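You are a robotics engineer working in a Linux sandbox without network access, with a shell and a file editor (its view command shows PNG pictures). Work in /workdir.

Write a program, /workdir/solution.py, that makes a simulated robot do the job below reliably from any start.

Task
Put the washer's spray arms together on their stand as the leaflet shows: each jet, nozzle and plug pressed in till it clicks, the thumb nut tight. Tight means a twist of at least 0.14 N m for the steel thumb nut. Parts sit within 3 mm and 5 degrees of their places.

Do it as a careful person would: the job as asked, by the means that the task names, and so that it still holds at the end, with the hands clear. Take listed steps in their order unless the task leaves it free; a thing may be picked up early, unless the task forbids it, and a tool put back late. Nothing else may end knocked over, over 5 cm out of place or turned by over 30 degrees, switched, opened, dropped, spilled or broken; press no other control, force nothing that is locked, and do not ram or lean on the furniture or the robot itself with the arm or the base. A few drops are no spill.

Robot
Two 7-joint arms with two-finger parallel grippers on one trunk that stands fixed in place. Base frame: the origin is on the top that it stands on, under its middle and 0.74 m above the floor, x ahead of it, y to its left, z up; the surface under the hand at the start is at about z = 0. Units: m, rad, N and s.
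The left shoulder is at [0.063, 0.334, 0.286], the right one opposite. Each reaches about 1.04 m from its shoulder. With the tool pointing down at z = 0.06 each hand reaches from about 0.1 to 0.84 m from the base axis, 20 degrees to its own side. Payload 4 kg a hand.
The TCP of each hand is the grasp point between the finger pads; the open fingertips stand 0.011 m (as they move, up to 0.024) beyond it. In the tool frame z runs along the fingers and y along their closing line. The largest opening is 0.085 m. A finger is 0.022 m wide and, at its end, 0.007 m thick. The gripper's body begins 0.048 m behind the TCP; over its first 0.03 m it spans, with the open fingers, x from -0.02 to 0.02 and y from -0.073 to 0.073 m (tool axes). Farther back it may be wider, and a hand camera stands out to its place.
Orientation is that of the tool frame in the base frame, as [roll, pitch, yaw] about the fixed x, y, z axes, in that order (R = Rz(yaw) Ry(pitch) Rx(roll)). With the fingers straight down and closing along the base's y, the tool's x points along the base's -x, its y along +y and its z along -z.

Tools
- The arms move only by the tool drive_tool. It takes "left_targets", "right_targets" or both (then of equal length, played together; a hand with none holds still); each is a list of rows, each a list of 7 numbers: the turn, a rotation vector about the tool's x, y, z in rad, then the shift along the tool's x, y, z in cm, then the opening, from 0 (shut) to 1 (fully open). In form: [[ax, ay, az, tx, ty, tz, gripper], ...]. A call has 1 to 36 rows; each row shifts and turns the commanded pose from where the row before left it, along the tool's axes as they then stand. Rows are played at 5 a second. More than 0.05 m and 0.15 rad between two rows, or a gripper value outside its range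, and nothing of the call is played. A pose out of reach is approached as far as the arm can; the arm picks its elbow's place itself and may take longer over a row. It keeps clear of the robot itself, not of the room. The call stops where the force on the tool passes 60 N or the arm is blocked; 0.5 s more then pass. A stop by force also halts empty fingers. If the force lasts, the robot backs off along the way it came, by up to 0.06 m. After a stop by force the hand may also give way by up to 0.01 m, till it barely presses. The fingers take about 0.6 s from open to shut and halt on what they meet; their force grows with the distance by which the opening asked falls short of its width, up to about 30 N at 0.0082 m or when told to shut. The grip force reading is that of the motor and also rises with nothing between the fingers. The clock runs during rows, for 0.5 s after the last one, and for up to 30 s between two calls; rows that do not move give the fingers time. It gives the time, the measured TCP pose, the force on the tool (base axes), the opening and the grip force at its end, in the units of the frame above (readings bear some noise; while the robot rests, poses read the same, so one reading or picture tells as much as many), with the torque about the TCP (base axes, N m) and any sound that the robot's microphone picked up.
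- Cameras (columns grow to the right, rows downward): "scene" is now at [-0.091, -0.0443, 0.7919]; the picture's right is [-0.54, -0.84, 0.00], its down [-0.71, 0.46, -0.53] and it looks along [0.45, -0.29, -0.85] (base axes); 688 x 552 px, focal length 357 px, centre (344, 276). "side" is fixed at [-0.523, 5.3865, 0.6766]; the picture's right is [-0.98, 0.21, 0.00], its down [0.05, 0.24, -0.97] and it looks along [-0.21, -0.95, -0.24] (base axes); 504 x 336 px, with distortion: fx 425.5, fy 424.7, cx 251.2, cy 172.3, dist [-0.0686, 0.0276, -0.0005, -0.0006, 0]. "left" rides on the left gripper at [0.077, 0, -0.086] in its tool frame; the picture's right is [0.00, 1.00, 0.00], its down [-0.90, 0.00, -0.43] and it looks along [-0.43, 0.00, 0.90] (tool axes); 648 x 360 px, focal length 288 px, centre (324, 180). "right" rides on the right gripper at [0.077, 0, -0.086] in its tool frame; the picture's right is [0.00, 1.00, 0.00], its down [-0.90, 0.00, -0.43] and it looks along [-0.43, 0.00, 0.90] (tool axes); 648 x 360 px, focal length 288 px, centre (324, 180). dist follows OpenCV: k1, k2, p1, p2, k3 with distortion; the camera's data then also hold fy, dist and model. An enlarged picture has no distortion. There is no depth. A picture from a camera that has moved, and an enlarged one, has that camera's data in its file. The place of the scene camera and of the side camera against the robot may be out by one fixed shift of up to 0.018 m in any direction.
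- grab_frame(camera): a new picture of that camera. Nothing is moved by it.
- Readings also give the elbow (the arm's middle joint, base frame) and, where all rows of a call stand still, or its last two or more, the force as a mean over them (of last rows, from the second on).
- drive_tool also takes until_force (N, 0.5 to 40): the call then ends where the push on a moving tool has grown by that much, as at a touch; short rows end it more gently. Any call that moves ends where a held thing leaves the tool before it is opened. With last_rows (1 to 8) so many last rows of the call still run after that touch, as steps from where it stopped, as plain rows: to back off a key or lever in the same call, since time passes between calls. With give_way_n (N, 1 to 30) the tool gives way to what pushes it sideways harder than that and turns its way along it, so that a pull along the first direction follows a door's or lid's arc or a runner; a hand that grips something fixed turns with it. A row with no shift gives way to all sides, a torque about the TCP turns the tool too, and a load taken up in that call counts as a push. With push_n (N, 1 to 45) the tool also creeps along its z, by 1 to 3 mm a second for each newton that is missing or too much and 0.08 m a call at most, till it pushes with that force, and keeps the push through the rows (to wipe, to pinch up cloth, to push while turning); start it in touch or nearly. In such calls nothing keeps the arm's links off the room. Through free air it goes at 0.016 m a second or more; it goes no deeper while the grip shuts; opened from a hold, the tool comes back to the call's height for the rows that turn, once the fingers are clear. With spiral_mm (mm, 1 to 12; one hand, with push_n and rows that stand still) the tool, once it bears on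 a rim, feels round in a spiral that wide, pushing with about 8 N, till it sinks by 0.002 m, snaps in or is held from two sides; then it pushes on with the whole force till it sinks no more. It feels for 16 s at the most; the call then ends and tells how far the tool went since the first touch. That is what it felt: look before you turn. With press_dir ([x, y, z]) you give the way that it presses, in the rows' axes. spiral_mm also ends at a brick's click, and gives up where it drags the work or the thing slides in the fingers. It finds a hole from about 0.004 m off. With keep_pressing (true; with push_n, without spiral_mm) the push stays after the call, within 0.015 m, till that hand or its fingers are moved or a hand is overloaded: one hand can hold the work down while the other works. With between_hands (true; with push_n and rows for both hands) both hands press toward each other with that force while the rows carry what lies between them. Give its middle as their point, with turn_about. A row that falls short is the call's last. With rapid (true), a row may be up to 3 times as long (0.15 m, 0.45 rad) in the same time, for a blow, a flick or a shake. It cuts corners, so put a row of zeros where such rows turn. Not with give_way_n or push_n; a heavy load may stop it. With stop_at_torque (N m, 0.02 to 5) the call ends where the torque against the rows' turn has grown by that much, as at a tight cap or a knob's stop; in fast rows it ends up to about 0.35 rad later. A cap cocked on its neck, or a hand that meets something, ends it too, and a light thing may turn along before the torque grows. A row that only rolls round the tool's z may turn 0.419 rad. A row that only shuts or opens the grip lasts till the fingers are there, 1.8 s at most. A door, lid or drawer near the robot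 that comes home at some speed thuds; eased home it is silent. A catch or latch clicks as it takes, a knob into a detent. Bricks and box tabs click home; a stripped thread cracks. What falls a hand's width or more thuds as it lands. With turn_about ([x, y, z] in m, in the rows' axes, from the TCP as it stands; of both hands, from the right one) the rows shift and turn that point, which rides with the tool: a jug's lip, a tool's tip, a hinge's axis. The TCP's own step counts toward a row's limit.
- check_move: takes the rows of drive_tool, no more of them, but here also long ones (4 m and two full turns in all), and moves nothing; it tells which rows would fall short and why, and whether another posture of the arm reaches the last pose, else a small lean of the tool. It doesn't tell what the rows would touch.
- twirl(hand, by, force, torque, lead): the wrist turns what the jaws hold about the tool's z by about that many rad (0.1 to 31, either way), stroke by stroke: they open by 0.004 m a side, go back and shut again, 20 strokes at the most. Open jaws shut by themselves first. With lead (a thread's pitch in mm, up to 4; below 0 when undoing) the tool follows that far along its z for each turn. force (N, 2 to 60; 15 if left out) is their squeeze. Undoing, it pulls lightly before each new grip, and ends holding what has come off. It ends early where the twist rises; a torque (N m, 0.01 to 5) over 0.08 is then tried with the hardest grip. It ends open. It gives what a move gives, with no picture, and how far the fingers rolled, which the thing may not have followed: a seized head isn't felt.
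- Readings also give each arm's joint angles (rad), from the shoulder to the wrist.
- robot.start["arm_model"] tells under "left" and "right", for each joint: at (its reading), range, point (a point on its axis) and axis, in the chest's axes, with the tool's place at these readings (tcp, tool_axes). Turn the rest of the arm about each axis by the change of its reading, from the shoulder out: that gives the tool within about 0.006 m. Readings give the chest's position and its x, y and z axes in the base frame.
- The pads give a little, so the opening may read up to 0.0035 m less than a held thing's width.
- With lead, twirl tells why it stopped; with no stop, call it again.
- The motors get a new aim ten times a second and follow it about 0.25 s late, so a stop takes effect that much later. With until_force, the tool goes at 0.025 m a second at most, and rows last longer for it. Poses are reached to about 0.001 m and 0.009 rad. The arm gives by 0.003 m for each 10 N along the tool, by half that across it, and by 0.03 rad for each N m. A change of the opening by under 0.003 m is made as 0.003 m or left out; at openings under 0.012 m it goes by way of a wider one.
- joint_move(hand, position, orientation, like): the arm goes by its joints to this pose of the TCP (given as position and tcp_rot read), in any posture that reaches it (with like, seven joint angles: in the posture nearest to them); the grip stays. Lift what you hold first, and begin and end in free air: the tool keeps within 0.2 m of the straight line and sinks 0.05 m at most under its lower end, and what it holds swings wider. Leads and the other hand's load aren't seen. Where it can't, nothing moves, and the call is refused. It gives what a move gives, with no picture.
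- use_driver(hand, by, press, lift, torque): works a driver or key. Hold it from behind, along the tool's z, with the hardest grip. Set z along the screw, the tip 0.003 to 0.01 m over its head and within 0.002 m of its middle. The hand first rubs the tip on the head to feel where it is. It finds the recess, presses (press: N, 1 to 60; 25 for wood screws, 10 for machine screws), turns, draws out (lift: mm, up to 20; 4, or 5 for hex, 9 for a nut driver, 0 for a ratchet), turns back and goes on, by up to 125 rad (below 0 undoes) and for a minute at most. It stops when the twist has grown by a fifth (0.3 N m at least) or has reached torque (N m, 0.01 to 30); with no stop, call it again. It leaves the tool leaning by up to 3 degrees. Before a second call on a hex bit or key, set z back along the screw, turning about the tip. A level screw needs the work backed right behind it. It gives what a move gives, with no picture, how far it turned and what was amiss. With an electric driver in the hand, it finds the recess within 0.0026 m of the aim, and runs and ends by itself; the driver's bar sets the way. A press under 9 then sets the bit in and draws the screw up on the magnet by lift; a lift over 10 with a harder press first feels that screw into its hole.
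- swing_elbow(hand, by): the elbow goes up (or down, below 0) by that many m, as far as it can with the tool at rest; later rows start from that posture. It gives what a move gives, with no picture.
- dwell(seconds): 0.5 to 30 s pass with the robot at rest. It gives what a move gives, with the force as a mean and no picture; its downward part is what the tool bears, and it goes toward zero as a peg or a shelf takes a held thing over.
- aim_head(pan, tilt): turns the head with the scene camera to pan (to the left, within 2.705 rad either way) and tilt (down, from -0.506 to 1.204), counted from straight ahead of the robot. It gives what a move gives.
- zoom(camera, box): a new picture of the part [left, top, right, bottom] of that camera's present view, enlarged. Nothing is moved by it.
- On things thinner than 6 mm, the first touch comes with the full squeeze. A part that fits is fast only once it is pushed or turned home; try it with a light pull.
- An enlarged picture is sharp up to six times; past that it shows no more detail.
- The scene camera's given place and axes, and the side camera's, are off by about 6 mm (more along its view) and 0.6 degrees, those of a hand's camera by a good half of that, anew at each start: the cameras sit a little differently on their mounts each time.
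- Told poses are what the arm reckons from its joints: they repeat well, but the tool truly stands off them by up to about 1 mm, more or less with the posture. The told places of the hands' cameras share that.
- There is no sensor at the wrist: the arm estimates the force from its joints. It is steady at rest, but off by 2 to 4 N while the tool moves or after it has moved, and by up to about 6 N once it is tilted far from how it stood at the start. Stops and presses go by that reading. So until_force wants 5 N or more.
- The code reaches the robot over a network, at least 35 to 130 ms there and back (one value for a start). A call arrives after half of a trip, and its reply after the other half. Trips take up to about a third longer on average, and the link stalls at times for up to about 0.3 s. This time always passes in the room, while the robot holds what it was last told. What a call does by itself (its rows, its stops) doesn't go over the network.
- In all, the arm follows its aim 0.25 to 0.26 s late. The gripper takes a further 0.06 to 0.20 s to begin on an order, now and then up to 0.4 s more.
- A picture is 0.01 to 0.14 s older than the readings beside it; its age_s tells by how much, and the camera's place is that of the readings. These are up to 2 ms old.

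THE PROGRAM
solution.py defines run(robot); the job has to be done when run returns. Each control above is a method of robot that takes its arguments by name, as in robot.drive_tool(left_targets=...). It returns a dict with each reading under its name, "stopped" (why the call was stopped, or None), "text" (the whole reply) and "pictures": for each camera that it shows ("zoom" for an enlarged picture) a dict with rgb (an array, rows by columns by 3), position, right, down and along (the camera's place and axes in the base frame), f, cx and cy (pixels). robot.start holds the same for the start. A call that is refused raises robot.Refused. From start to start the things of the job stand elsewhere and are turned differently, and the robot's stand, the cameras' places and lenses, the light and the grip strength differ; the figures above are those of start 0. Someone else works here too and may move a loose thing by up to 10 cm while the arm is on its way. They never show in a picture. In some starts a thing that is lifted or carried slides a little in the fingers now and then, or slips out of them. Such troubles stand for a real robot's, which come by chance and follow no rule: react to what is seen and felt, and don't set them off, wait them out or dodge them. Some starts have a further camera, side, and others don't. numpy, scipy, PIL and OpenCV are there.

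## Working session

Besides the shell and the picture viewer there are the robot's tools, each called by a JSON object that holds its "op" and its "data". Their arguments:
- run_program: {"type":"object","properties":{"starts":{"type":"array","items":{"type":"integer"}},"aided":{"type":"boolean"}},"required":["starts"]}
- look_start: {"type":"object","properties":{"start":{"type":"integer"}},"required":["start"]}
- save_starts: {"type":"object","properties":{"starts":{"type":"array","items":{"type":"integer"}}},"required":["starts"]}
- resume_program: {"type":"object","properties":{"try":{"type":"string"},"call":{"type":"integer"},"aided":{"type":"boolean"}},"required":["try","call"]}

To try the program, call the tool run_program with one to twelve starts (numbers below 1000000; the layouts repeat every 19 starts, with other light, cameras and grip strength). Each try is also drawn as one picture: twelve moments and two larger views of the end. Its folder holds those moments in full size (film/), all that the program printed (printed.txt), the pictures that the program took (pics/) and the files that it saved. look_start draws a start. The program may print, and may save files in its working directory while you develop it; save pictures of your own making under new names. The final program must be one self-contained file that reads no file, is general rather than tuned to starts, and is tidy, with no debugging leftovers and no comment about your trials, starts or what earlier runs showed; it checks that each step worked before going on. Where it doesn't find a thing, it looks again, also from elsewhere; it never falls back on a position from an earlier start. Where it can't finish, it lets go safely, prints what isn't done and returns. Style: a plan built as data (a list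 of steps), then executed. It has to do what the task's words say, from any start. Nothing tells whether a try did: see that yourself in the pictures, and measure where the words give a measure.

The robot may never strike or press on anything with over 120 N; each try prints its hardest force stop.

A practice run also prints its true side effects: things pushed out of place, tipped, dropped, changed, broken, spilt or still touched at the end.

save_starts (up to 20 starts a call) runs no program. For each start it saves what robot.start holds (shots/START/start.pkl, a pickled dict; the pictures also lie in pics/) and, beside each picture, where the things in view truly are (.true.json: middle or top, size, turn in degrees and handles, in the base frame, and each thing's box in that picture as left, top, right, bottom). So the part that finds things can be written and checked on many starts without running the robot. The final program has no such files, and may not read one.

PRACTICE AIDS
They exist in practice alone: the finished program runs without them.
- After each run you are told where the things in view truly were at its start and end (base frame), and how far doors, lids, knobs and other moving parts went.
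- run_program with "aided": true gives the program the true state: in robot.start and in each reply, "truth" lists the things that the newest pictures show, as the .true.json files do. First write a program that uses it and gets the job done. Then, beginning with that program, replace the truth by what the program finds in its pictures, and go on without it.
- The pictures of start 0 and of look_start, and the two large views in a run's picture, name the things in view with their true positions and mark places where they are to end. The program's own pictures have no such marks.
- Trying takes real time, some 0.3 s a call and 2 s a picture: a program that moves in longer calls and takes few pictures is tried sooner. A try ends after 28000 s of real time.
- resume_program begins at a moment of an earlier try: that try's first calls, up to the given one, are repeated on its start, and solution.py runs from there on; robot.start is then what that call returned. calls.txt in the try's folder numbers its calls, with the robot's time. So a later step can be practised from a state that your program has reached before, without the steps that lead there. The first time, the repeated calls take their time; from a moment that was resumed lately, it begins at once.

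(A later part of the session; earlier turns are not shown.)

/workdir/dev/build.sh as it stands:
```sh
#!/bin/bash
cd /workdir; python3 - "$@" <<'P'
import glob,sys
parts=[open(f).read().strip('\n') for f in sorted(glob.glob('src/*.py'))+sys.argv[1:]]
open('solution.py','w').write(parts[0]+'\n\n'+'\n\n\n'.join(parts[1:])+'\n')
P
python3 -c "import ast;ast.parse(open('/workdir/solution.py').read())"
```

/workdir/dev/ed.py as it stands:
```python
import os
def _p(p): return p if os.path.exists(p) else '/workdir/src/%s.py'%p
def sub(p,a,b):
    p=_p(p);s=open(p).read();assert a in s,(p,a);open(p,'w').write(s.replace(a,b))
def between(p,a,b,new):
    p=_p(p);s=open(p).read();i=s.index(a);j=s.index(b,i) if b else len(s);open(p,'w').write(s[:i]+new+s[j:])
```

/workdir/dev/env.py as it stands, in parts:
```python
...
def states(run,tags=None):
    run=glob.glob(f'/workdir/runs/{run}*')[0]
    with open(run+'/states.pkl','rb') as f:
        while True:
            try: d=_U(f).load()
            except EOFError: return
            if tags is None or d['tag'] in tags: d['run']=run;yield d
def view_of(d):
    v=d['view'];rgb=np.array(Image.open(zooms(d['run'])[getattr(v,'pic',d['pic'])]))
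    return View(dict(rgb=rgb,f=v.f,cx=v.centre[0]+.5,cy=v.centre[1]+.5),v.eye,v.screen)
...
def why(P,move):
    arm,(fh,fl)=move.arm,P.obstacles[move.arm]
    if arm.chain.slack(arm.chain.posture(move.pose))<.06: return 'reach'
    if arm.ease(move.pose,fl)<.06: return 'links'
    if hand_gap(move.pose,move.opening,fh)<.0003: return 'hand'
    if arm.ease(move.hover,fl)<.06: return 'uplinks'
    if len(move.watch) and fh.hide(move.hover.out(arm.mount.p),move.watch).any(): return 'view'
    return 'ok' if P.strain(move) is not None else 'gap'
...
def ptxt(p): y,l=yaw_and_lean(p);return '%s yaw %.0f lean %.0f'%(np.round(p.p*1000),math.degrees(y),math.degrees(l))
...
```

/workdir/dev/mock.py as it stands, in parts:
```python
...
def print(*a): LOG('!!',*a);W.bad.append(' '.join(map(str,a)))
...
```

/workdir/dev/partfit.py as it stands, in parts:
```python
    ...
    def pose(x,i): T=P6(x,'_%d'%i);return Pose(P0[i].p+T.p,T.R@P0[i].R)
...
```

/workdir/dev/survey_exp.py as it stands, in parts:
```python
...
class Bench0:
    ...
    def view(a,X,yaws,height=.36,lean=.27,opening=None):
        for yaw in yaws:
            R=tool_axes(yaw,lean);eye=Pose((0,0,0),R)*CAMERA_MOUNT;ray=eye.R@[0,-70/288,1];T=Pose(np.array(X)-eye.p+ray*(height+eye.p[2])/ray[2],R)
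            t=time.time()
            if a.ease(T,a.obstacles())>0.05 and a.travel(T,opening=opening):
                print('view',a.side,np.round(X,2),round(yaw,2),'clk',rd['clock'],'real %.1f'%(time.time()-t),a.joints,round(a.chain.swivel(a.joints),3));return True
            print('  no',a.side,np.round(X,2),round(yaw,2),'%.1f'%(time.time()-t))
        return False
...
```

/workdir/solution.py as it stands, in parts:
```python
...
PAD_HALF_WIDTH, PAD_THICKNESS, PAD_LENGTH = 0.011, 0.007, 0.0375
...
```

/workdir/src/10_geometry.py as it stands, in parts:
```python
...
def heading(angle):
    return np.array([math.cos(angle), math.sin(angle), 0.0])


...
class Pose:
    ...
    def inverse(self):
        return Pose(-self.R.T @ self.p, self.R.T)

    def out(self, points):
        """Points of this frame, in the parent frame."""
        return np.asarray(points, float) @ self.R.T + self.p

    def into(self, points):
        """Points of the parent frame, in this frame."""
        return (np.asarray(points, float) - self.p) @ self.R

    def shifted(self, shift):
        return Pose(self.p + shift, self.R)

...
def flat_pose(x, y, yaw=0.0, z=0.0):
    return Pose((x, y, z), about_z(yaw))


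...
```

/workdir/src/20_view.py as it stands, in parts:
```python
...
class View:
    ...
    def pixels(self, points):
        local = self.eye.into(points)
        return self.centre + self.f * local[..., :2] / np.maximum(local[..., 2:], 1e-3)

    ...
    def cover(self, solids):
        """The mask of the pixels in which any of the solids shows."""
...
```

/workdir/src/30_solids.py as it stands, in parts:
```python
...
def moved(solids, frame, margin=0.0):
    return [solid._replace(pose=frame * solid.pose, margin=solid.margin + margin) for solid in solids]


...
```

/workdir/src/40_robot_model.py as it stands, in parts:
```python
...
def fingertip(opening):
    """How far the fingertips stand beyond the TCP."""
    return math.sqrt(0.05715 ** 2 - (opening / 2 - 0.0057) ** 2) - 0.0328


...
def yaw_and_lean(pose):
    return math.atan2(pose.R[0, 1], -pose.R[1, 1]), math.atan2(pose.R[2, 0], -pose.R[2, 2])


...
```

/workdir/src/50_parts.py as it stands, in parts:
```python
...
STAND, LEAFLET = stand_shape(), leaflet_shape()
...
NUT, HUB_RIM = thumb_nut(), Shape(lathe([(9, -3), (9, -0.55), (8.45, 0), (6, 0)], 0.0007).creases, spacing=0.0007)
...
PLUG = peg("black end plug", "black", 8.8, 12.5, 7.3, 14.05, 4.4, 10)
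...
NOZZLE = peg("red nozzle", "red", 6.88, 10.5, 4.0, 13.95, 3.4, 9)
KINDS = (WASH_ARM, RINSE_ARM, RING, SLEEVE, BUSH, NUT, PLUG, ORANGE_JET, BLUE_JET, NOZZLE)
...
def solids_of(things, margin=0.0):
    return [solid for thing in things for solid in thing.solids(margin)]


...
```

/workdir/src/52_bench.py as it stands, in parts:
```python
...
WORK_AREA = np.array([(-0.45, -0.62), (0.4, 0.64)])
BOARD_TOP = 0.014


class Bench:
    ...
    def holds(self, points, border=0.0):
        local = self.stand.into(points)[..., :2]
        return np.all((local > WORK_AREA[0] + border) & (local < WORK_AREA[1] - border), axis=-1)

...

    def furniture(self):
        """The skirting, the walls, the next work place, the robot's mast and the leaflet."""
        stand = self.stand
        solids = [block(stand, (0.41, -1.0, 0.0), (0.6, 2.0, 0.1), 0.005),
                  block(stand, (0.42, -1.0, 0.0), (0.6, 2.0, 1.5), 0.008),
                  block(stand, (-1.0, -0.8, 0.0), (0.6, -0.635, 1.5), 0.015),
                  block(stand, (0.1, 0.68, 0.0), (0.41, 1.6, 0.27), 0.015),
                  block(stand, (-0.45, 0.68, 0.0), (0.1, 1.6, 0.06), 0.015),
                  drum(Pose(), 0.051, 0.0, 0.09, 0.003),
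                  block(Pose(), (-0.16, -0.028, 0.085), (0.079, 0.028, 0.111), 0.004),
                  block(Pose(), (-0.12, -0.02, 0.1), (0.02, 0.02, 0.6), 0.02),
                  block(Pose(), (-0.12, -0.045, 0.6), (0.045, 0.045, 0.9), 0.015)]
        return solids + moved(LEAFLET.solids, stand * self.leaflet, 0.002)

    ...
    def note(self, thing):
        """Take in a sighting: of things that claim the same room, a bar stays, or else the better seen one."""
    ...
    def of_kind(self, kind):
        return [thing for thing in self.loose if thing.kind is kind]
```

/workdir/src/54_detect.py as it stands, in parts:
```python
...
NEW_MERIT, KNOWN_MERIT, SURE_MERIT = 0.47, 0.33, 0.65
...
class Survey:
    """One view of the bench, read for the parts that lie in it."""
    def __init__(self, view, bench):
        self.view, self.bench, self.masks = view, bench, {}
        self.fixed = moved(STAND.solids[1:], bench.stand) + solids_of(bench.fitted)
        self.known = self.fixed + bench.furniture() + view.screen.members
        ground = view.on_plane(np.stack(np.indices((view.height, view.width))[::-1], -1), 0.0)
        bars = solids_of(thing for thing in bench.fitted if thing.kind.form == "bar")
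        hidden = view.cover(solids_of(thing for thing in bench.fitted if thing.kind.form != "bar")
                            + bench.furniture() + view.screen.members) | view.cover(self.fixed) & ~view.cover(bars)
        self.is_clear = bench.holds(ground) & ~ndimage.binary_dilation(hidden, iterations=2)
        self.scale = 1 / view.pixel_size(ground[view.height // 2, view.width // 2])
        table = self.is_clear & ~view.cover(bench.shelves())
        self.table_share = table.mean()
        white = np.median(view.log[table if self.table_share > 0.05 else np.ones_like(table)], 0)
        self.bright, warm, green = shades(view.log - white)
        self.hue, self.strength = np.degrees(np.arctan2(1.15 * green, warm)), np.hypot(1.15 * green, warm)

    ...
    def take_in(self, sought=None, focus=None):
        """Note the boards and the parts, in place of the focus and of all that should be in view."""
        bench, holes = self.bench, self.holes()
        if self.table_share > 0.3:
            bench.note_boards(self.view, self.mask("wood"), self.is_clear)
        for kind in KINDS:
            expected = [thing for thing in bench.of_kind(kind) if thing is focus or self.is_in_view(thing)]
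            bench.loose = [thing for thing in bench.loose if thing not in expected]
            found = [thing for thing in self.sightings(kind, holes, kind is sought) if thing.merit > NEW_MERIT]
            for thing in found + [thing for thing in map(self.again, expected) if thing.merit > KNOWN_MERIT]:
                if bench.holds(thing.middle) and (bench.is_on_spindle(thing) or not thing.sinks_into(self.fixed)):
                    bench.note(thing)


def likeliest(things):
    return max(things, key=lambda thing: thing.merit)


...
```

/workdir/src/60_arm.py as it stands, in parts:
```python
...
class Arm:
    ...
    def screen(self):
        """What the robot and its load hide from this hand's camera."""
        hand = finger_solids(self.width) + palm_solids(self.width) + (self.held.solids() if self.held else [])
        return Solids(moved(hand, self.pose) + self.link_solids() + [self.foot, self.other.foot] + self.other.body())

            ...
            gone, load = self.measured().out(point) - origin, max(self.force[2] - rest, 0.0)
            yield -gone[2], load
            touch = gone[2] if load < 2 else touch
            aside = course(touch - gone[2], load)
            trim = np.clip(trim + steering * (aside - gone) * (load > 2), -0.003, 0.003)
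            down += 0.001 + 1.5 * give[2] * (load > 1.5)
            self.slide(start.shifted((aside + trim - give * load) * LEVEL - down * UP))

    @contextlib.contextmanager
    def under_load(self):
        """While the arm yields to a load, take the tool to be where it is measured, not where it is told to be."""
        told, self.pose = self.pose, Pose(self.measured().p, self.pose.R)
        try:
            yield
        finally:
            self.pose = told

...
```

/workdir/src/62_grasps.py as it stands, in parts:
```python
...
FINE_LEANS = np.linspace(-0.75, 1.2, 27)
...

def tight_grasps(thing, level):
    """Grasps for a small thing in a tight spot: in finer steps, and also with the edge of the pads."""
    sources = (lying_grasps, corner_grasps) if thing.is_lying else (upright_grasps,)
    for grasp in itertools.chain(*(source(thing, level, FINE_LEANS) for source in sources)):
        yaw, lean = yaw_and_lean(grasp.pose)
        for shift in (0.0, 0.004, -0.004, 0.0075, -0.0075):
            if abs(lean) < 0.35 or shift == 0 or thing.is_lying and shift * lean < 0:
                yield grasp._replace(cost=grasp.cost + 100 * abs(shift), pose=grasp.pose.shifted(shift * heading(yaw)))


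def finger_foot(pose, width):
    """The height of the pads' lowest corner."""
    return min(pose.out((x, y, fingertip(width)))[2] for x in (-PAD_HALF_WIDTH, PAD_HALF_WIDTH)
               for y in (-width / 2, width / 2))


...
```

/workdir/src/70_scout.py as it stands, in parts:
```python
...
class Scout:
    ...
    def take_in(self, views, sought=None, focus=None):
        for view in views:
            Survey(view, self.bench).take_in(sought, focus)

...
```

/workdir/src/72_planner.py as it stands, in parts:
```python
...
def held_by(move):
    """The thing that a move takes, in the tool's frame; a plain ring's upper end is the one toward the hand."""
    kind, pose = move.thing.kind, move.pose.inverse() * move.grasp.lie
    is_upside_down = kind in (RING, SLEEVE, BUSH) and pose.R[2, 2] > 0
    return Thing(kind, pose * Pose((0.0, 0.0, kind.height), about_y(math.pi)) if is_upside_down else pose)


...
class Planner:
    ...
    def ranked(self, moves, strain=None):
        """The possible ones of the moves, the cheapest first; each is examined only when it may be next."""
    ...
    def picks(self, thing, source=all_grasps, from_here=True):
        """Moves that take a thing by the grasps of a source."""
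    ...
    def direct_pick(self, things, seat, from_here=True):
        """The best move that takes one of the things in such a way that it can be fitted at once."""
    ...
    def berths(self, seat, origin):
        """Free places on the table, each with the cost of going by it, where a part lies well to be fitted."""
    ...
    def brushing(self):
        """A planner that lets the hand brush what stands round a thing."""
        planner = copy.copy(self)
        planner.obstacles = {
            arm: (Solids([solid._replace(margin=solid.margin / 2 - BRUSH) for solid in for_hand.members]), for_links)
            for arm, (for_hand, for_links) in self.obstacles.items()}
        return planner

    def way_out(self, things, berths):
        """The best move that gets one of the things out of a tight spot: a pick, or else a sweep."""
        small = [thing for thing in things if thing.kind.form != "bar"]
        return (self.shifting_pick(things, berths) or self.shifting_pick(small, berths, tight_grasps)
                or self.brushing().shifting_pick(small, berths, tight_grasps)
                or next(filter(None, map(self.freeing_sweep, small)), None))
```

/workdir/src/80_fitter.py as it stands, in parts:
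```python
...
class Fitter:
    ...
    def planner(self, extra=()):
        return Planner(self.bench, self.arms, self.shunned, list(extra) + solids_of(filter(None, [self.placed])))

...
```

```bash
cd /workdir && cp backup/src_057/70_scout.py src/70_scout.py && python3 - <<'P'
exec(open('dev/ed.py').read())
sub('52_bench','BOARD_TOP = 0.014\n','BOARD_TOP = 0.014\nLEAFLET_MARGIN = 0.007  # the blank strip along its foot, before which a part still shows\n')
sub('52_bench','''    def furniture(self):
        """The skirting, the walls, the next work place, the robot's mast and the leaflet."""''','''    def furniture(self, leeway=0.0):
        """The skirting, the walls, the next work place, the robot's mast and the leaflet, set back by `leeway`."""''')
sub('52_bench','moved(LEAFLET.solids, stand * self.leaflet, 0.002)','moved(LEAFLET.solids, stand * self.leaflet * flat_pose(leeway, 0, 0), 0.002)')
sub('52_bench','''    @contextlib.contextmanager''','''    def make_way(self, thing):
        """The leaflet is light: where a part is seen in the place of its foot, it has been pushed back."""
        x, y, z = (self.stand * self.leaflet).into(thing.points).T
        depth = x[(np.abs(y) < 0.19) & (z < 0.008)].max(initial=0.0)
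        if depth < 0.015:
            self.leaflet = self.leaflet * flat_pose(depth, 0, 0)

    @contextlib.contextmanager''')
sub('54_detect','''        self.known = self.fixed + bench.furniture() + view.screen.members
''','''        screens = bench.furniture(LEAFLET_MARGIN) + view.screen.members
        self.known = self.fixed + screens
''')
sub('54_detect','''        hidden = view.cover(solids_of(thing for thing in bench.fitted if thing.kind.form != "bar")
                            + bench.furniture() + view.screen.members) | view.cover(self.fixed) & ~view.cover(bars)
''','''        hidden = (view.cover(solids_of(thing for thing in bench.fitted if thing.kind.form != "bar") + screens)
                  | view.cover(self.fixed) & ~view.cover(bars))
''')
sub('54_detect','''                    bench.note(thing)
''','''                    bench.note(thing)
        if focus:
            for thing in bench.of_kind(focus.kind):
                if thing.merit > SURE_MERIT:
                    bench.make_way(thing)
''')
P
cat > /tmp/d17.py <<'P'
exec(open('dev/env.py').read())
run='057_start54'
for d in states(run,('survey',)):
    p=d['view'].pic
    if 113<p<192:
        o=[]
        for LEAFLET_MARGIN in (0.0,0.007,0.011):
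            b=copy.copy(d['bench']);b.loose=list(b.loose);v=view_of(d);L=b.stand*b.leaflet
            if not v.holds(v.pixels(np.array([[.578,-.255,.007]])))[0]: break
            Survey(v,b).take_in(d['sought'],d['focus'])
            o.append(' '.join('%s %.1f,%.1f,%.1f m%.2f'%(t.kind.name[:3],*(L.into(t.middle)*1000),t.merit) for t in b.loose if L.into(t.middle)[0]>-.03)+' L%.1f'%(1000*(L.inverse()*b.stand*b.leaflet).p[0]))
        if o: print(p,'F' if d['focus'] else ' ',' | '.join(o),flush=True)
P
python3 /tmp/d17.py
```

```text
114 F thu 12.0,-335.4,8.0 m0.58 red -4.9,-120.5,6.4 m0.79 L2.8 | thu 12.0,-335.4,8.0 m0.58 red -4.9,-120.5,6.3 m0.73 L2.8 | thu 12.0,-335.4,8.0 m0.58 red -4.9,-120.5,6.3 m0.73 L2.8
115 F thu 12.0,-335.4,8.0 m0.58 red -0.4,-122.3,6.6 m0.75 L6.7 | thu 12.0,-335.4,8.0 m0.58 red -0.6,-122.2,6.2 m0.73 L6.5 | thu 12.0,-335.4,8.0 m0.58 red -0.3,-122.3,6.6 m0.84 L6.7
116 F thu 12.0,-335.4,8.0 m0.58 L0.0 | thu 12.0,-335.4,8.0 m0.58 red 3.2,-132.7,6.6 m0.79 L10.3 | thu 12.0,-335.4,8.0 m0.58 red 3.2,-132.7,6.6 m0.84 L10.3
117   thu 12.0,-335.4,8.0 m0.58 L0.0 | thu 12.0,-335.4,8.0 m0.58 L0.0 | thu 12.0,-335.4,8.0 m0.58 L0.0
118   thu 11.7,-333.9,7.8 m0.70 red 0.5,-135.7,6.8 m0.64 L0.0 | thu 11.7,-333.9,7.8 m0.70 red 0.4,-135.8,6.6 m0.82 L0.0 | thu 11.7,-333.9,7.8 m0.70 red 0.4,-135.8,6.6 m0.85 L0.0
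119 F thu 11.7,-333.9,7.8 m0.70 L0.0 | thu 11.7,-333.9,7.8 m0.70 red 2.4,-132.8,6.2 m0.81 L9.5 | thu 11.7,-333.9,7.8 m0.70 red 2.4,-132.8,6.1 m0.75 L9.5
120   thu 11.7,-333.9,7.8 m0.70 L0.0 | thu 11.7,-333.9,7.8 m0.70 L0.0 | thu 11.7,-333.9,7.8 m0.70 L0.0
121   thu 11.8,-334.0,7.9 m0.65 red 0.5,-135.8,6.8 m0.63 L0.0 | thu 11.8,-334.0,7.9 m0.65 red 0.5,-135.9,6.6 m0.80 L0.0 | thu 11.8,-334.0,7.9 m0.65 red 0.4,-135.9,6.6 m0.77 L0.0
122   thu 11.8,-334.0,7.9 m0.65 red 0.5,-135.8,6.8 m0.63 L0.0 | thu 11.8,-334.0,7.9 m0.65 red 1.6,-135.3,7.1 m0.71 L0.0 | thu 11.8,-334.0,7.9 m0.65 red 2.0,-135.0,6.9 m0.71 L0.0
123   thu 13.7,-335.5,8.0 m0.72 L0.0 | thu 13.7,-335.5,8.0 m0.72 red 2.3,-87.9,6.7 m0.76 L0.0 | thu 13.7,-335.5,8.0 m0.72 red 2.3,-88.0,6.8 m0.79 L0.0
124   thu 13.7,-335.5,8.0 m0.72 L0.0 | thu 13.7,-335.5,8.0 m0.72 red 2.3,-88.1,6.7 m0.77 L0.0 | thu 13.7,-335.5,8.0 m0.72 red 2.4,-88.1,6.8 m0.76 L0.0
127   thu 13.7,-335.0,7.8 m0.66 red 1.8,-88.4,6.8 m0.58 L0.0 | thu 13.7,-335.0,7.8 m0.66 red 1.8,-88.5,6.7 m0.85 L0.0 | thu 13.7,-335.0,7.8 m0.66 red 2.1,-88.4,6.9 m0.72 L0.0
128   thu 13.7,-335.0,7.8 m0.66 red 1.8,-88.4,6.8 m0.58 L0.0 | thu 13.7,-335.0,7.8 m0.66 red 1.7,-88.5,6.7 m0.83 L0.0 | thu 13.7,-335.0,7.8 m0.66 red 2.0,-88.5,6.9 m0.75 L0.0
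129 F thu 13.7,-335.0,7.8 m0.66 L0.0 | thu 13.7,-335.0,7.8 m0.66 red 0.9,-84.9,6.0 m0.75 L7.9 | thu 13.7,-335.0,7.8 m0.66 red 0.9,-84.9,6.1 m0.74 L8.0
130   thu 13.7,-335.0,7.8 m0.66 red -1.1,-88.5,6.8 m0.68 L0.0 | thu 13.7,-335.0,7.8 m0.66 red -1.1,-88.5,6.7 m0.76 L0.0 | thu 13.7,-335.0,7.8 m0.66 red -1.1,-88.5,6.7 m0.77 L0.0
131   red -1.1,-88.5,6.8 m0.68 thu 11.4,-333.8,7.8 m0.67 L0.0 | thu 11.4,-333.8,7.8 m0.67 red -1.1,-88.6,6.6 m0.76 L0.0 | thu 11.4,-333.8,7.8 m0.67 red -1.1,-88.6,6.6 m0.76 L0.0
132   red -1.1,-88.5,6.8 m0.68 thu 11.4,-333.8,7.8 m0.67 L0.0 | thu 11.4,-333.8,7.8 m0.67 red 1.6,-86.1,6.3 m0.73 L0.0 | thu 11.4,-333.8,7.8 m0.67 red 1.6,-86.1,6.1 m0.72 L0.0
133 F thu 11.4,-333.8,7.8 m0.67 red -5.1,-88.2,9.3 m0.48 L0.0 | thu 11.4,-333.8,7.8 m0.67 red -5.1,-88.2,9.3 m0.48 L0.0 | thu 11.4,-333.8,7.8 m0.67 red -5.1,-88.2,9.3 m0.48 L0.0
134 F thu 11.4,-333.8,7.8 m0.67 L0.0 | thu 11.4,-333.8,7.8 m0.67 red 2.0,-87.3,6.5 m0.82 L9.0 | thu 11.4,-333.8,7.8 m0.67 red 2.0,-87.2,6.1 m0.79 L8.9
135   thu 11.4,-333.8,7.8 m0.67 red -0.7,-89.1,6.8 m0.67 L0.0 | thu 11.4,-333.8,7.8 m0.67 red -0.8,-89.1,6.6 m0.86 L0.0 | thu 11.4,-333.8,7.8 m0.67 red -0.8,-89.1,6.7 m0.86 L0.0
136   thu 11.5,-333.7,7.8 m0.70 red -0.7,-89.3,6.8 m0.67 L0.0 | thu 11.5,-333.7,7.8 m0.70 red -0.8,-89.4,6.6 m0.86 L0.0 | thu 11.5,-333.7,7.8 m0.70 red -0.8,-89.4,6.6 m0.86 L0.0
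137 F thu 11.5,-333.7,7.8 m0.70 L0.0 | thu 11.5,-333.7,7.8 m0.70 L0.0 | thu 11.5,-333.7,7.8 m0.70 L0.0
138   thu 11.5,-333.7,7.8 m0.70 red -0.4,-88.9,6.8 m0.66 L0.0 | thu 11.5,-333.7,7.8 m0.70 red -0.4,-88.9,6.7 m0.75 L0.0 | thu 11.5,-333.7,7.8 m0.70 red -0.4,-88.9,6.7 m0.76 L0.0
140   red -0.4,-88.9,6.8 m0.66 thu 10.6,-334.7,7.7 m0.59 L0.0 | thu 10.6,-334.7,7.7 m0.59 red 2.1,-86.5,6.5 m0.81 L0.0 | thu 10.6,-334.7,7.7 m0.59 red 2.1,-86.5,6.5 m0.82 L0.0
141 F thu 10.6,-334.7,7.7 m0.59 L0.0 | thu 10.6,-334.7,7.7 m0.59 red 2.4,-88.5,6.3 m0.82 L9.4 | thu 10.6,-334.7,7.7 m0.59 red 2.4,-88.5,6.1 m0.81 L9.3
142   thu 10.6,-334.7,7.7 m0.59 red 0.4,-91.2,6.8 m0.66 L0.0 | thu 10.6,-334.7,7.7 m0.59 red 0.4,-91.3,6.7 m0.75 L0.0 | thu 10.6,-334.7,7.7 m0.59 red 0.4,-91.3,6.7 m0.75 L0.0
143   red 0.4,-91.2,6.8 m0.66 thu 12.2,-334.0,7.9 m0.69 L0.0 | thu 12.2,-334.0,7.9 m0.69 red 0.6,-91.4,6.7 m0.86 L0.0 | thu 12.2,-334.0,7.9 m0.69 red 0.6,-91.4,6.7 m0.86 L0.0
144   red 0.4,-91.2,6.8 m0.66 thu 12.2,-334.0,7.9 m0.69 L0.0 | thu 12.2,-334.0,7.9 m0.69 red 3.2,-88.4,6.3 m0.75 L0.0 | thu 12.2,-334.0,7.9 m0.69 red 3.3,-88.4,6.6 m0.82 L0.0
145 F thu 12.2,-334.0,7.9 m0.69 L0.0 | thu 12.2,-334.0,7.9 m0.69 red 1.9,-99.0,7.1 m0.72 L8.9 | thu 12.2,-334.0,7.9 m0.69 red 2.0,-98.9,7.1 m0.71 L9.0
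146   thu 12.2,-334.0,7.9 m0.69 red -0.2,-99.1,6.8 m0.67 L0.0 | thu 12.2,-334.0,7.9 m0.69 red -0.3,-99.0,6.7 m0.82 L0.0 | thu 12.2,-334.0,7.9 m0.69 red -0.2,-99.1,6.7 m0.79 L0.0
148 F thu 10.8,-334.7,7.7 m0.59 L0.0 | thu 10.8,-334.7,7.7 m0.59 red 2.2,-97.1,6.4 m0.83 L9.1 | thu 10.8,-334.7,7.7 m0.59 red 2.2,-97.1,6.2 m0.76 L9.1
149   thu 10.8,-334.7,7.7 m0.59 red -0.2,-99.3,6.8 m0.69 L0.0 | thu 10.8,-334.7,7.7 m0.59 red -0.3,-99.4,6.7 m0.79 L0.0 | thu 10.8,-334.7,7.7 m0.59 red -0.3,-99.4,6.7 m0.79 L0.0
150   red -0.2,-99.3,6.8 m0.69 thu 11.8,-333.3,7.9 m0.69 L0.0 | thu 11.8,-333.3,7.9 m0.69 red -0.1,-99.4,6.7 m0.78 L0.0 | thu 11.8,-333.3,7.9 m0.69 red -0.1,-99.4,6.7 m0.78 L0.0
151   thu 11.8,-333.3,7.9 m0.69 L0.0 | thu 11.8,-333.3,7.9 m0.69 L0.0 | thu 11.8,-333.3,7.9 m0.69 L0.0
152   thu 11.8,-333.3,7.9 m0.69 red -0.1,-98.7,6.8 m0.66 L0.0 | thu 11.8,-333.3,7.9 m0.69 red -0.1,-98.7,6.8 m0.74 L0.0 | thu 11.8,-333.3,7.9 m0.69 red -0.1,-98.7,6.8 m0.74 L0.0
154   thu 10.7,-334.5,7.7 m0.60 red 1.5,-99.3,7.0 m0.66 L0.0 | thu 10.7,-334.5,7.7 m0.60 red 1.6,-99.2,7.2 m0.81 L0.0 | thu 10.7,-334.5,7.7 m0.60 red 1.6,-99.2,7.2 m0.81 L0.0
165   red 1.5,-99.3,7.0 m0.66 thu 10.8,-335.3,7.8 m0.68 L0.0 | thu 10.8,-335.3,7.8 m0.68 red -0.1,-99.0,6.8 m0.72 L0.0 | thu 10.8,-335.3,7.8 m0.68 red -0.1,-99.0,6.8 m0.72 L0.0
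177   red 1.5,-99.3,7.0 m0.66 thu 11.1,-335.2,7.7 m0.67 L0.0 | red 1.5,-99.3,7.0 m0.66 thu 11.1,-335.2,7.7 m0.67 L0.0 | red 1.5,-99.3,7.0 m0.66 thu 11.1,-335.2,7.7 m0.67 L0.0
179 F thu 11.1,-335.2,7.7 m0.67 L0.0 | thu 11.1,-335.2,7.7 m0.67 red 2.1,-96.3,6.1 m0.74 L9.0 | thu 11.1,-335.2,7.7 m0.67 red 2.2,-96.3,5.9 m0.71 L9.1
180   thu 11.1,-335.2,7.7 m0.67 red -0.2,-99.5,6.8 m0.65 L0.0 | thu 11.1,-335.2,7.7 m0.67 red -0.2,-99.6,6.6 m0.85 L0.0 | thu 11.1,-335.2,7.7 m0.67 red -0.3,-99.6,6.6 m0.81 L0.0
181   thu 11.5,-333.3,7.9 m0.69 red -0.2,-99.5,6.8 m0.68 L0.0 | thu 11.5,-333.3,7.9 m0.69 red -0.3,-99.6,6.6 m0.83 L0.0 | thu 11.5,-333.3,7.9 m0.69 red -0.3,-99.6,6.7 m0.79 L0.0
182   thu 11.5,-333.3,7.9 m0.69 red -0.2,-99.5,6.8 m0.68 L0.0 | thu 11.5,-333.3,7.9 m0.69 red 1.9,-97.0,6.4 m0.76 L0.0 | thu 11.5,-333.3,7.9 m0.69 red 1.9,-97.0,6.0 m0.75 L0.0
183 F thu 11.5,-333.3,7.9 m0.69 L0.0 | thu 11.5,-333.3,7.9 m0.69 red 3.9,-101.4,6.4 m0.83 L11.0 | thu 11.5,-333.3,7.9 m0.69 red 3.9,-101.4,6.0 m0.74 L11.0
184   thu 11.5,-333.3,7.9 m0.69 L0.0 | thu 11.5,-333.3,7.9 m0.69 red 0.8,-104.6,6.7 m0.88 L0.0 | thu 11.5,-333.3,7.9 m0.69 red 0.9,-104.6,6.7 m0.86 L0.0
185   thu 11.6,-333.6,7.8 m0.69 L0.0 | thu 11.6,-333.6,7.8 m0.69 red 0.8,-104.6,6.8 m0.85 L0.0 | thu 11.6,-333.6,7.8 m0.69 red 0.8,-104.6,6.8 m0.85 L0.0
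187   thu 11.6,-333.6,7.8 m0.69 L0.0 | thu 11.6,-333.6,7.8 m0.69 red 0.4,-104.1,6.7 m0.86 L0.0 | thu 11.6,-333.6,7.8 m0.69 red 0.4,-104.1,6.7 m0.87 L0.0
188   thu 11.6,-333.6,7.8 m0.69 red 1.5,-104.2,6.8 m0.53 L0.0 | thu 11.6,-333.6,7.8 m0.69 red 1.4,-104.2,6.7 m0.82 L0.0 | thu 11.6,-333.6,7.8 m0.69 red 1.3,-104.1,6.7 m0.83 L0.0
190   thu 11.6,-333.6,7.8 m0.69 red 1.5,-104.2,6.8 m0.53 L0.0 | thu 11.6,-333.6,7.8 m0.69 red 2.9,-101.7,6.2 m0.88 L0.0 | thu 11.6,-333.6,7.8 m0.69 red 2.9,-101.7,6.0 m0.81 L0.0
```

```bash
cd /workdir && cat > /tmp/d18.py <<'P'
exec(open('dev/env.py').read())
for run in sys.argv[1:]:
    n=0;out=[]
    for d in states(run,('survey',)):
        b=d['bench'];L=b.stand*b.leaflet;v=d['view']
        px=v.pixels(L.out(np.array([(0,y,.006) for y in np.linspace(-.21,.21,22)])))
        if v.holds(px).mean()<.3: continue
        n+=1
        if n>7: break
        b.loose=[t for t in b.loose if t.kind.form=='bar'];kinds=KINDS
        Survey(view_of(d),b).take_in(PLUG if n%2 else NUT,None)
        for t in b.loose:
            x,y,z=L.into(t.middle)
            if x>-.025 and abs(y)<.235: out.append('%d %s %.0f,%.0f m%.2f'%(v.pic,t.kind.name,x*1000,y*1000,t.merit))
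    print(run,n,out,flush=True)
P
(timeout 400 python3 /tmp/d18.py 057_start43 057_start44 057_start45 057_start46 057_start47 057_start54 $(ls runs | grep '^050' | head -5) > /tmp/a.txt &  timeout 400 python3 /tmp/d18.py 057_start48 057_start49 057_start50 057_start51 057_start52 057_start53 $(ls runs | grep '^050' | tail -5) > /tmp/b.txt; wait); cat /tmp/a.txt /tmp/b.txt
```

```text
057_start43 3 []
057_start44 4 []
057_start45 3 []
057_start46 2 []
057_start47 4 ['36 blue jet -15,28 m0.82']
057_start54 8 ['101 red nozzle -5,-121 m0.71', '104 red nozzle -6,-124 m0.80']
050_start31 3 []
050_start32 3 []
050_start33 8 []
057_start48 2 []
057_start49 6 []
057_start50 2 []
057_start51 4 []
057_start52 3 []
057_start53 2 []
050_start38 8 ['96 red nozzle -7,-105 m0.76', '97 red nozzle -7,-105 m0.80', '135 red nozzle -7,-104 m0.80']
050_start39 8 []
050_start40 4 []
```

```bash
cd /workdir && cat > /tmp/d19.py <<'P'
exec(open('dev/env.py').read())
run='057_start54'
f=[d for d in states(run,('step',))][-1];seat=f['seat'];f=f['fitter']
for d in states(run,('survey',)):
    if d['view'].pic in (114,115,119,134,183):
        b=d['bench'];Survey(view_of(d),b).take_in(d['sought'],d['focus'])
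        for a in f.arms: a.bench=b
        f.bench=b;f.shunned=[];P=f.planner();th=b.of_kind(NOZZLE);L=b.stand*b.leaflet
        t=time.time();berths=P.berths(seat,th[0].middle);m=P.direct_pick(th,seat) or P.way_out(th,berths)
        if m and m.grasp:
            h=held_by(m);print(d['view'].pic,'%.1fs'%(time.time()-t),m.arm.side,ptxt(m.pose),'w %.1f'%(1000*m.grasp.width),'cost %.2f'%m.cost,'mid in tool',np.round(h.middle*1000,1),'axis',h.axis,'tip %.1f'%(1000*fingertip(m.grasp.width)))
        else: print(d['view'].pic,m and ('sweep',m.way))
P
python3 /tmp/d19.py
```

```text
114 23.8s left [ 556. -273.   25.] yaw -5 lean 52 w 22.7 cost 3.15 mid in tool [-4.  -4.1 24.6] axis [ 0.16  -0.966  0.201] tip 24.1
115 32.6s left [ 562. -275.   24.] yaw -4 lean 56 w 22.9 cost 2.89 mid in tool [-5.9 -4.5 22.7] axis [ 0. -1. -0.] tip 24.1
119 19.3s left [ 565. -286.   24.] yaw -3 lean 56 w 22.9 cost 2.88 mid in tool [-5.9 -4.5 22.7] axis [ 0.001 -1.    -0.001] tip 24.1
134 14.8s left [ 565. -242.   24.] yaw 1 lean 56 w 22.9 cost 2.75 mid in tool [-5.6 -4.5 22.5] axis [-0. -1.  0.] tip 24.1
183 15.0s left [ 567. -256.   24.] yaw 2 lean 56 w 22.9 cost 2.84 mid in tool [-5.7 -4.5 22.6] axis [ 0. -1. -0.] tip 24.1
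```

```bash
cd /workdir && cat > /tmp/d20.py <<'P'
exec(open('dev/env.py').read())
run='057_start54'
f=[d for d in states(run,('step',))][-1];seat=f['seat'];f=f['fitter']
for d in states(run,('survey',)):
    if d['view'].pic in (119,):
        b=d['bench'];Survey(view_of(d),b).take_in(d['sought'],d['focus'])
        for a in f.arms: a.bench=b
        f.bench=b;f.shunned=[];P=f.planner();th=b.of_kind(NOZZLE);L=b.stand*b.leaflet
        print(L.into(th[0].middle)*1000,th[0].axis)
        for PP in (P,P.brushing()):
            n=0
            for m in PP.ranked(PP.picks(th[0],tight_grasps)):
                h=held_by(m);print(' ',m.arm.side,ptxt(m.pose),'w %.1f'%(1000*m.grasp.width),'cost %.2f'%m.cost,np.round(h.middle*1000,1));n+=1
                if n>7: break
            print()
        c=Counter()
        for m in P.picks(th[0],tight_grasps):
            y,l=yaw_and_lean(m.pose)
            if abs(l)<.35 and abs(m.grasp.width-.02295)<1e-4 and L.into(m.pose.out((0,0,.024)))[0]<-.012: c[(m.arm.side,round(math.degrees(y)),round(math.degrees(l)),why(P,m))]+=1
        print(sorted(c.items()))
P
python3 /tmp/d20.py; sed -n 1,75p src/40_robot_model.py
```

```text
[  -7.072 -132.789    6.17 ] [0.055 0.998 0.001]
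  left [ 565. -286.   24.] yaw -3 lean 56 w 22.9 cost 2.88 [-5.9 -4.5 22.7]
  left [ 563. -286.   26.] yaw -3 lean 47 w 22.9 cost 2.94 [-2.6 -4.5 25.9]
  left [ 566. -286.   25.] yaw -3 lean 52 w 22.9 cost 2.95 [-5.4 -4.5 23.1]
  left [ 564. -286.   26.] yaw 177 lean -43 w 22.9 cost 2.95 [ 1.8  4.5 25.8]
  left [ 564. -286.   26.] yaw -3 lean 43 w 22.9 cost 2.95 [-1.8 -4.5 25.8]
  left [ 566. -286.   25.] yaw -3 lean 52 w 22.9 cost 2.98 [-5.4 -4.5 23.1]
  left [ 562. -286.   25.] yaw -3 lean 52 w 22.9 cost 3.00 [-3.3 -4.5 25.8]
  left [ 565. -286.   24.] yaw -3 lean 56 w 22.9 cost 3.01 [-5.9 -4.5 22.7]

  left [ 570. -286.   25.] yaw -3 lean 52 w 22.9 cost 2.55 [-7.9 -4.5 19.9]
  left [ 569. -286.   24.] yaw -3 lean 56 w 22.9 cost 2.56 [-8.2 -4.5 19.4]
  left [ 567. -286.   26.] yaw -3 lean 47 w 22.9 cost 2.59 [-4.9 -4.5 23.3]
  left [ 568. -286.   26.] yaw 177 lean -43 w 22.9 cost 2.60 [ 4.4  4.5 23.4]
  left [ 568. -286.   26.] yaw -3 lean 43 w 22.9 cost 2.61 [-4.4 -4.5 23.4]
  left [ 569. -286.   24.] yaw -3 lean 56 w 22.9 cost 2.61 [-8.2 -4.5 19.4]
  left [ 566. -286.   25.] yaw -3 lean 52 w 22.9 cost 2.65 [-5.4 -4.5 23.1]
  left [ 570. -286.   25.] yaw -3 lean 52 w 22.9 cost 2.67 [-7.9 -4.5 19.9]

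[(('left', -3, -17, 'reach'), 4), (('left', -3, -13, 'reach'), 4), (('left', -3, -9, 'reach'), 2), (('left', -3, -4, 'reach'), 2), (('left', -3, 0, 'reach'), 2), (('left', -3, 4, 'reach'), 2), (('left', -3, 9, 'reach'), 2), (('left', -3, 13, 'reach'), 2), (('left', -3, 17, 'reach'), 2), (('left', 177, -17, 'reach'), 2), (('left', 177, -13, 'reach'), 2), (('left', 177, -9, 'reach'), 2), (('left', 177, -4, 'reach'), 2), (('left', 177, 0, 'reach'), 2), (('left', 177, 4, 'reach'), 2), (('left', 177, 9, 'reach'), 2), (('left', 177, 13, 'reach'), 4), (('left', 177, 17, 'reach'), 4), (('right', -3, -17, 'links'), 4), (('right', -3, -13, 'hand'), 4), (('right', -3, -9, 'hand'), 2), (('right', -3, -4, 'hand'), 2), (('right', -3, 0, 'hand'), 2), (('right', -3, 4, 'hand'), 2), (('right', -3, 9, 'hand'), 2), (('right', -3, 13, 'reach'), 2), (('right', -3, 17, 'reach'), 2), (('right', 177, -17, 'reach'), 2), (('right', 177, -13, 'reach'), 2), (('right', 177, -9, 'hand'), 2), (('right', 177, -4, 'hand'), 2), (('right', 177, 0, 'reach'), 2), (('right', 177, 4, 'reach'), 2), (('right', 177, 9, 'reach'), 2), (('right', 177, 13, 'reach'), 4), (('right', 177, 17, 'reach'), 4)]
# ---------------------------------------------------------------- the robot's shape and kinematics

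WIDEST = 0.085
PAD_HALF_WIDTH, PAD_THICKNESS, PAD_LENGTH = 0.011, 0.007, 0.0375
LINK_RADII = (0.056, 0.052, 0.048)
JOINT_STIFFNESS = np.array([1100.0] * 4 + [500.0] * 3)
TOOL_GIVE = np.diag([0.00015, 0.00015, 0.0003])


def fingertip(opening):
    """How far the fingertips stand beyond the TCP."""
    return math.sqrt(0.05715 ** 2 - (opening / 2 - 0.0057) ** 2) - 0.0328


def finger_solids(opening):
    tip, inner, tool = fingertip(opening), opening / 2, Pose()
    solids = []
    for side in (1, -1):
        solids += [block(tool, (-PAD_HALF_WIDTH, side * inner, tip - PAD_LENGTH),
                         (PAD_HALF_WIDTH, side * (inner + PAD_THICKNESS), tip)),
                   block(tool, (-0.0085, side * (inner + PAD_THICKNESS), tip - PAD_LENGTH),
                         (0.0085, side * (inner + 0.0135), tip - 0.0065))]
    return solids


def palm_solids(opening):
    """The heel of the hand, its palm and the finger links, in the tool's frame."""
    tip, inner, tool = fingertip(opening), opening / 2, Pose()
    solids = [block(tool, (-0.019, -0.02, -0.062), (0.019, 0.02, -0.046)),
              block(tool, (-0.019, -0.04, -0.1), (0.019, 0.04, -0.062))]
    for side in (1, -1):
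        hinge, knee = (0.0, side * (inner + 0.008), tip - 0.043), (0.0, side * (inner + 0.025), tip - 0.052)
        knuckle = (0.0, side * (0.057 + 0.11 * opening), -0.062 - 0.25 * opening)
        for a, b, half_width in ((hinge, knee, 0.0135), (knee, knuckle, 0.0135),
                                 (knuckle, (0.0, side * 0.03, -0.088), 0.008),
                                 (hinge, (0.0, side * 0.0127, -0.083), 0.0195)):
            length = np.linalg.norm(np.subtract(b, a))
            along = unit(np.subtract(b, a))
            frame = Pose(a, np.column_stack([(1.0, 0.0, 0.0), np.cross(along, (1.0, 0.0, 0.0)), along]))
            solids.append(block(frame, (-half_width, -0.006, -0.005), (half_width, 0.006, length + 0.005)))
    return solids


def wrist_solids():
    """The gripper's body, and the cameras and the box that stand out from it, in the tool's frame."""
    tool = Pose()
    return [drum(tool, 0.039, -0.2, -0.098),
            block(tool, (-0.056, -0.019, -0.118), (-0.031, 0.019, -0.08)),
            block(CAMERA_MOUNT, (-0.015, -0.014, -0.027), (0.015, 0.014, -0.001)),
            rod((0.037, 0.0, -0.118), (0.07, 0.0, -0.103), 0.007),
            block(tool, (0.036, -0.046, -0.166), (0.081, 0.046, -0.134))]


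@functools.lru_cache(maxsize=None)
def hand_balls(opening_mm):
    """The hand as clusters of (points, radius) in the tool's frame: fingers, heel, palm and wrist."""
    opening = opening_mm / 1000
    heel, *palm = palm_solids(opening)
    return [(np.vstack([surface(solid, spacing) for solid in solids]), radius)
            for solids, spacing, radius in ((finger_solids(opening), 0.0075, 0.0), ([heel], 0.007, 0.002),
                                            (palm, 0.014, 0.002), (wrist_solids(), 0.018, 0.004))]


class Chain:
    """The kinematics of one arm."""

    def __init__(self, model, chest):
        self.axes = unit(model["axis"]) @ chest.R.T
        self.points = chest.out(model["point"])
        self.zero = np.array(model["at"])
        self.limits = np.array(model["range"])
        self.tool = chest * Pose(model["tcp"], Rotation.from_matrix(np.transpose(model["tool_axes"])).as_matrix())
        self.sense = np.sign(self.axes[0, 2])
        self.shoulder = np.array([*self.points[0, :2], self.points[1, 2]])
        self.upper, self.fore, self.hand = np.linalg.norm(
```

```bash
cd /workdir && python3 - <<'P'
exec(open('dev/ed.py').read())
between('62_grasps','def tight_grasps','def finger_foot','''def tight_grasps(thing, level):
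    """Grasps for a small thing in a tight spot: in finer steps, and also with the edge of the pads, as long as these
    reach past the axis of a thing that they take by its ends."""
    sources = (lying_grasps, corner_grasps) if thing.is_lying else (upright_grasps,)
    for grasp in itertools.chain(*(source(thing, level, FINE_LEANS) for source in sources)):
        (yaw, lean), is_by_ends = yaw_and_lean(grasp.pose), abs(thing.axis @ grasp.pose.R[:, 1]) > 0.6
        for shift in (0.0, 0.004, -0.004, 0.0075, -0.0075):
            pose = grasp.pose.shifted(shift * heading(yaw))
            is_shallow = is_by_ends and pose.into(thing.middle)[2] > fingertip(grasp.width) - 0.002
            if abs(lean) < 0.35 or shift == 0 or thing.is_lying and shift * lean < 0 and not is_shallow:
                yield grasp._replace(cost=grasp.cost + 100 * abs(shift), pose=pose)


''')
sub('54_detect','''                    bench.note(thing)
        if focus:
            for thing in bench.of_kind(focus.kind):
                if thing.merit > SURE_MERIT:
                    bench.make_way(thing)
''','''                    bench.note(thing)
        for thing in bench.of_kind(focus.kind) if focus else ():
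            if thing.merit > SURE_MERIT:
                bench.make_way(thing)
''')
P
python3 /tmp/d19.py; diff -r backup/src_057 src
```

```text
114 15.4s right [ 560. -273.   27.] yaw 175 lean -9 w 22.7 cost 3.84 mid in tool [-9.4  4.1 22. ] axis [-0.254  0.966  0.038] tip 24.1
115 15.4s right [ 570. -276.   25.] yaw 176 lean 0 w 22.9 cost 4.06 mid in tool [-7.5  4.5 19. ] axis [-0.  1. -0.] tip 24.1
119 17.7s left [ 570. -286.   25.] yaw -3 lean 52 w 22.9 cost 2.55 mid in tool [-7.9 -4.5 19.9] axis [ 0.001 -1.    -0.001] tip 24.1
134 14.1s left [ 568. -242.   27.] yaw 1 lean 17 w 22.9 cost 3.27 mid in tool [ 5.7 -4.5 23.7] axis [-0. -1.  0.] tip 24.1
183 18.8s left [ 571. -256.   24.] yaw 2 lean 56 w 22.9 cost 2.53 mid in tool [-8.  -4.5 19.3] axis [ 0. -1. -0.] tip 24.1
diff -r backup/src_057/52_bench.py src/52_bench.py
4a5
> LEAFLET_MARGIN = 0.007  # the blank strip along its foot, before which a part still shows
25,26c26,27
<     def furniture(self):
<         """The skirting, the walls, the next work place, the robot's mast and the leaflet."""
---
>     def furniture(self, leeway=0.0):
>         """The skirting, the walls, the next work place, the robot's mast and the leaflet, set back by `leeway`."""
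37c38
<         return solids + moved(LEAFLET.solids, stand * self.leaflet, 0.002)
---
>         return solids + moved(LEAFLET.solids, stand * self.leaflet * flat_pose(leeway, 0, 0), 0.002)
103a105,111
> 
>     def make_way(self, thing):
>         """The leaflet is light: where a part is seen in the place of its foot, it has been pushed back."""
>         x, y, z = (self.stand * self.leaflet).into(thing.points).T
>         depth = x[(np.abs(y) < 0.19) & (z < 0.008)].max(initial=0.0)
>         if depth < 0.015:
>             self.leaflet = self.leaflet * flat_pose(depth, 0, 0)
diff -r backup/src_057/54_detect.py src/54_detect.py
64c64,65
<         self.known = self.fixed + bench.furniture() + view.screen.members
---
>         screens = bench.furniture(LEAFLET_MARGIN) + view.screen.members
>         self.known = self.fixed + screens
67,68c68,69
<         hidden = view.cover(solids_of(thing for thing in bench.fitted if thing.kind.form != "bar")
<                             + bench.furniture() + view.screen.members) | view.cover(self.fixed) & ~view.cover(bars)
---
>         hidden = (view.cover(solids_of(thing for thing in bench.fitted if thing.kind.form != "bar") + screens)
>                   | view.cover(self.fixed) & ~view.cover(bars))
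207a209,211
>         for thing in bench.of_kind(focus.kind) if focus else ():
>             if thing.merit > SURE_MERIT:
>                 bench.make_way(thing)
diff -r backup/src_057/62_grasps.py src/62_grasps.py
113c113,114
<     """Grasps for a small thing in a tight spot: in finer steps, and also with the edge of the pads."""
---
>     """Grasps for a small thing in a tight spot: in finer steps, and also with the edge of the pads, as long as these
>     reach past the axis of a thing that they take by its ends."""
116c117
<         yaw, lean = yaw_and_lean(grasp.pose)
---
>         (yaw, lean), is_by_ends = yaw_and_lean(grasp.pose), abs(thing.axis @ grasp.pose.R[:, 1]) > 0.6
118,119c119,122
<             if abs(lean) < 0.35 or shift == 0 or thing.is_lying and shift * lean < 0:
<                 yield grasp._replace(cost=grasp.cost + 100 * abs(shift), pose=grasp.pose.shifted(shift * heading(yaw)))
---
>             pose = grasp.pose.shifted(shift * heading(yaw))
>             is_shallow = is_by_ends and pose.into(thing.middle)[2] > fingertip(grasp.width) - 0.002
>             if abs(lean) < 0.35 or shift == 0 or thing.is_lying and shift * lean < 0 and not is_shallow:
>                 yield grasp._replace(cost=grasp.cost + 100 * abs(shift), pose=pose)
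```

```bash
cd /workdir && python3 - <<'P'
exec(open('dev/ed.py').read())
sub('62_grasps','''            is_shallow = is_by_ends and pose.into(thing.middle)[2] > fingertip(grasp.width) - 0.002
            if abs(lean) < 0.35 or shift == 0 or thing.is_lying and shift * lean < 0 and not is_shallow:
''','''            x, _, z = pose.into(thing.middle)
            is_shallow = is_by_ends and min(PAD_HALF_WIDTH - abs(x), fingertip(grasp.width) - z) < 0.002
            if shift == 0 or not is_shallow and (abs(lean) < 0.35 or thing.is_lying and shift * lean < 0):
''')
P
python3 /tmp/d19.py; dev/build.sh; awk 'length>120' solution.py | wc -l; python3 -m pyflakes solution.py 2>&1 | head; grep -n "open(\|pickle\|truth\|LOG" solution.py | head; wc -l solution.py; cp -r src backup/src_058; cp solution.py backup/solution_058.py
```

```text
114 38.7s left [ 560. -273.   25.] yaw -5 lean 52 w 22.7 cost 2.79 mid in tool [-6.5 -4.1 21.5] axis [ 0.16  -0.966  0.201] tip 24.1
115 18.8s right [ 570. -276.   25.] yaw 176 lean 0 w 22.9 cost 4.06 mid in tool [-7.5  4.5 19. ] axis [-0.  1. -0.] tip 24.1
119 26.0s left [ 570. -286.   25.] yaw -3 lean 52 w 22.9 cost 2.55 mid in tool [-7.9 -4.5 19.9] axis [ 0.001 -1.    -0.001] tip 24.1
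134 19.9s right [ 570. -242.   27.] yaw -179 lean -9 w 22.9 cost 3.63 mid in tool [-7.4  4.5 21.5] axis [0. 1. 0.] tip 24.1
183 37.7s left [ 571. -256.   24.] yaw 2 lean 56 w 22.9 cost 2.53 mid in tool [-8.  -4.5 19.3] axis [ 0. -1. -0.] tip 24.1
0
python3.13: No module named pyflakes
2928 solution.py
```

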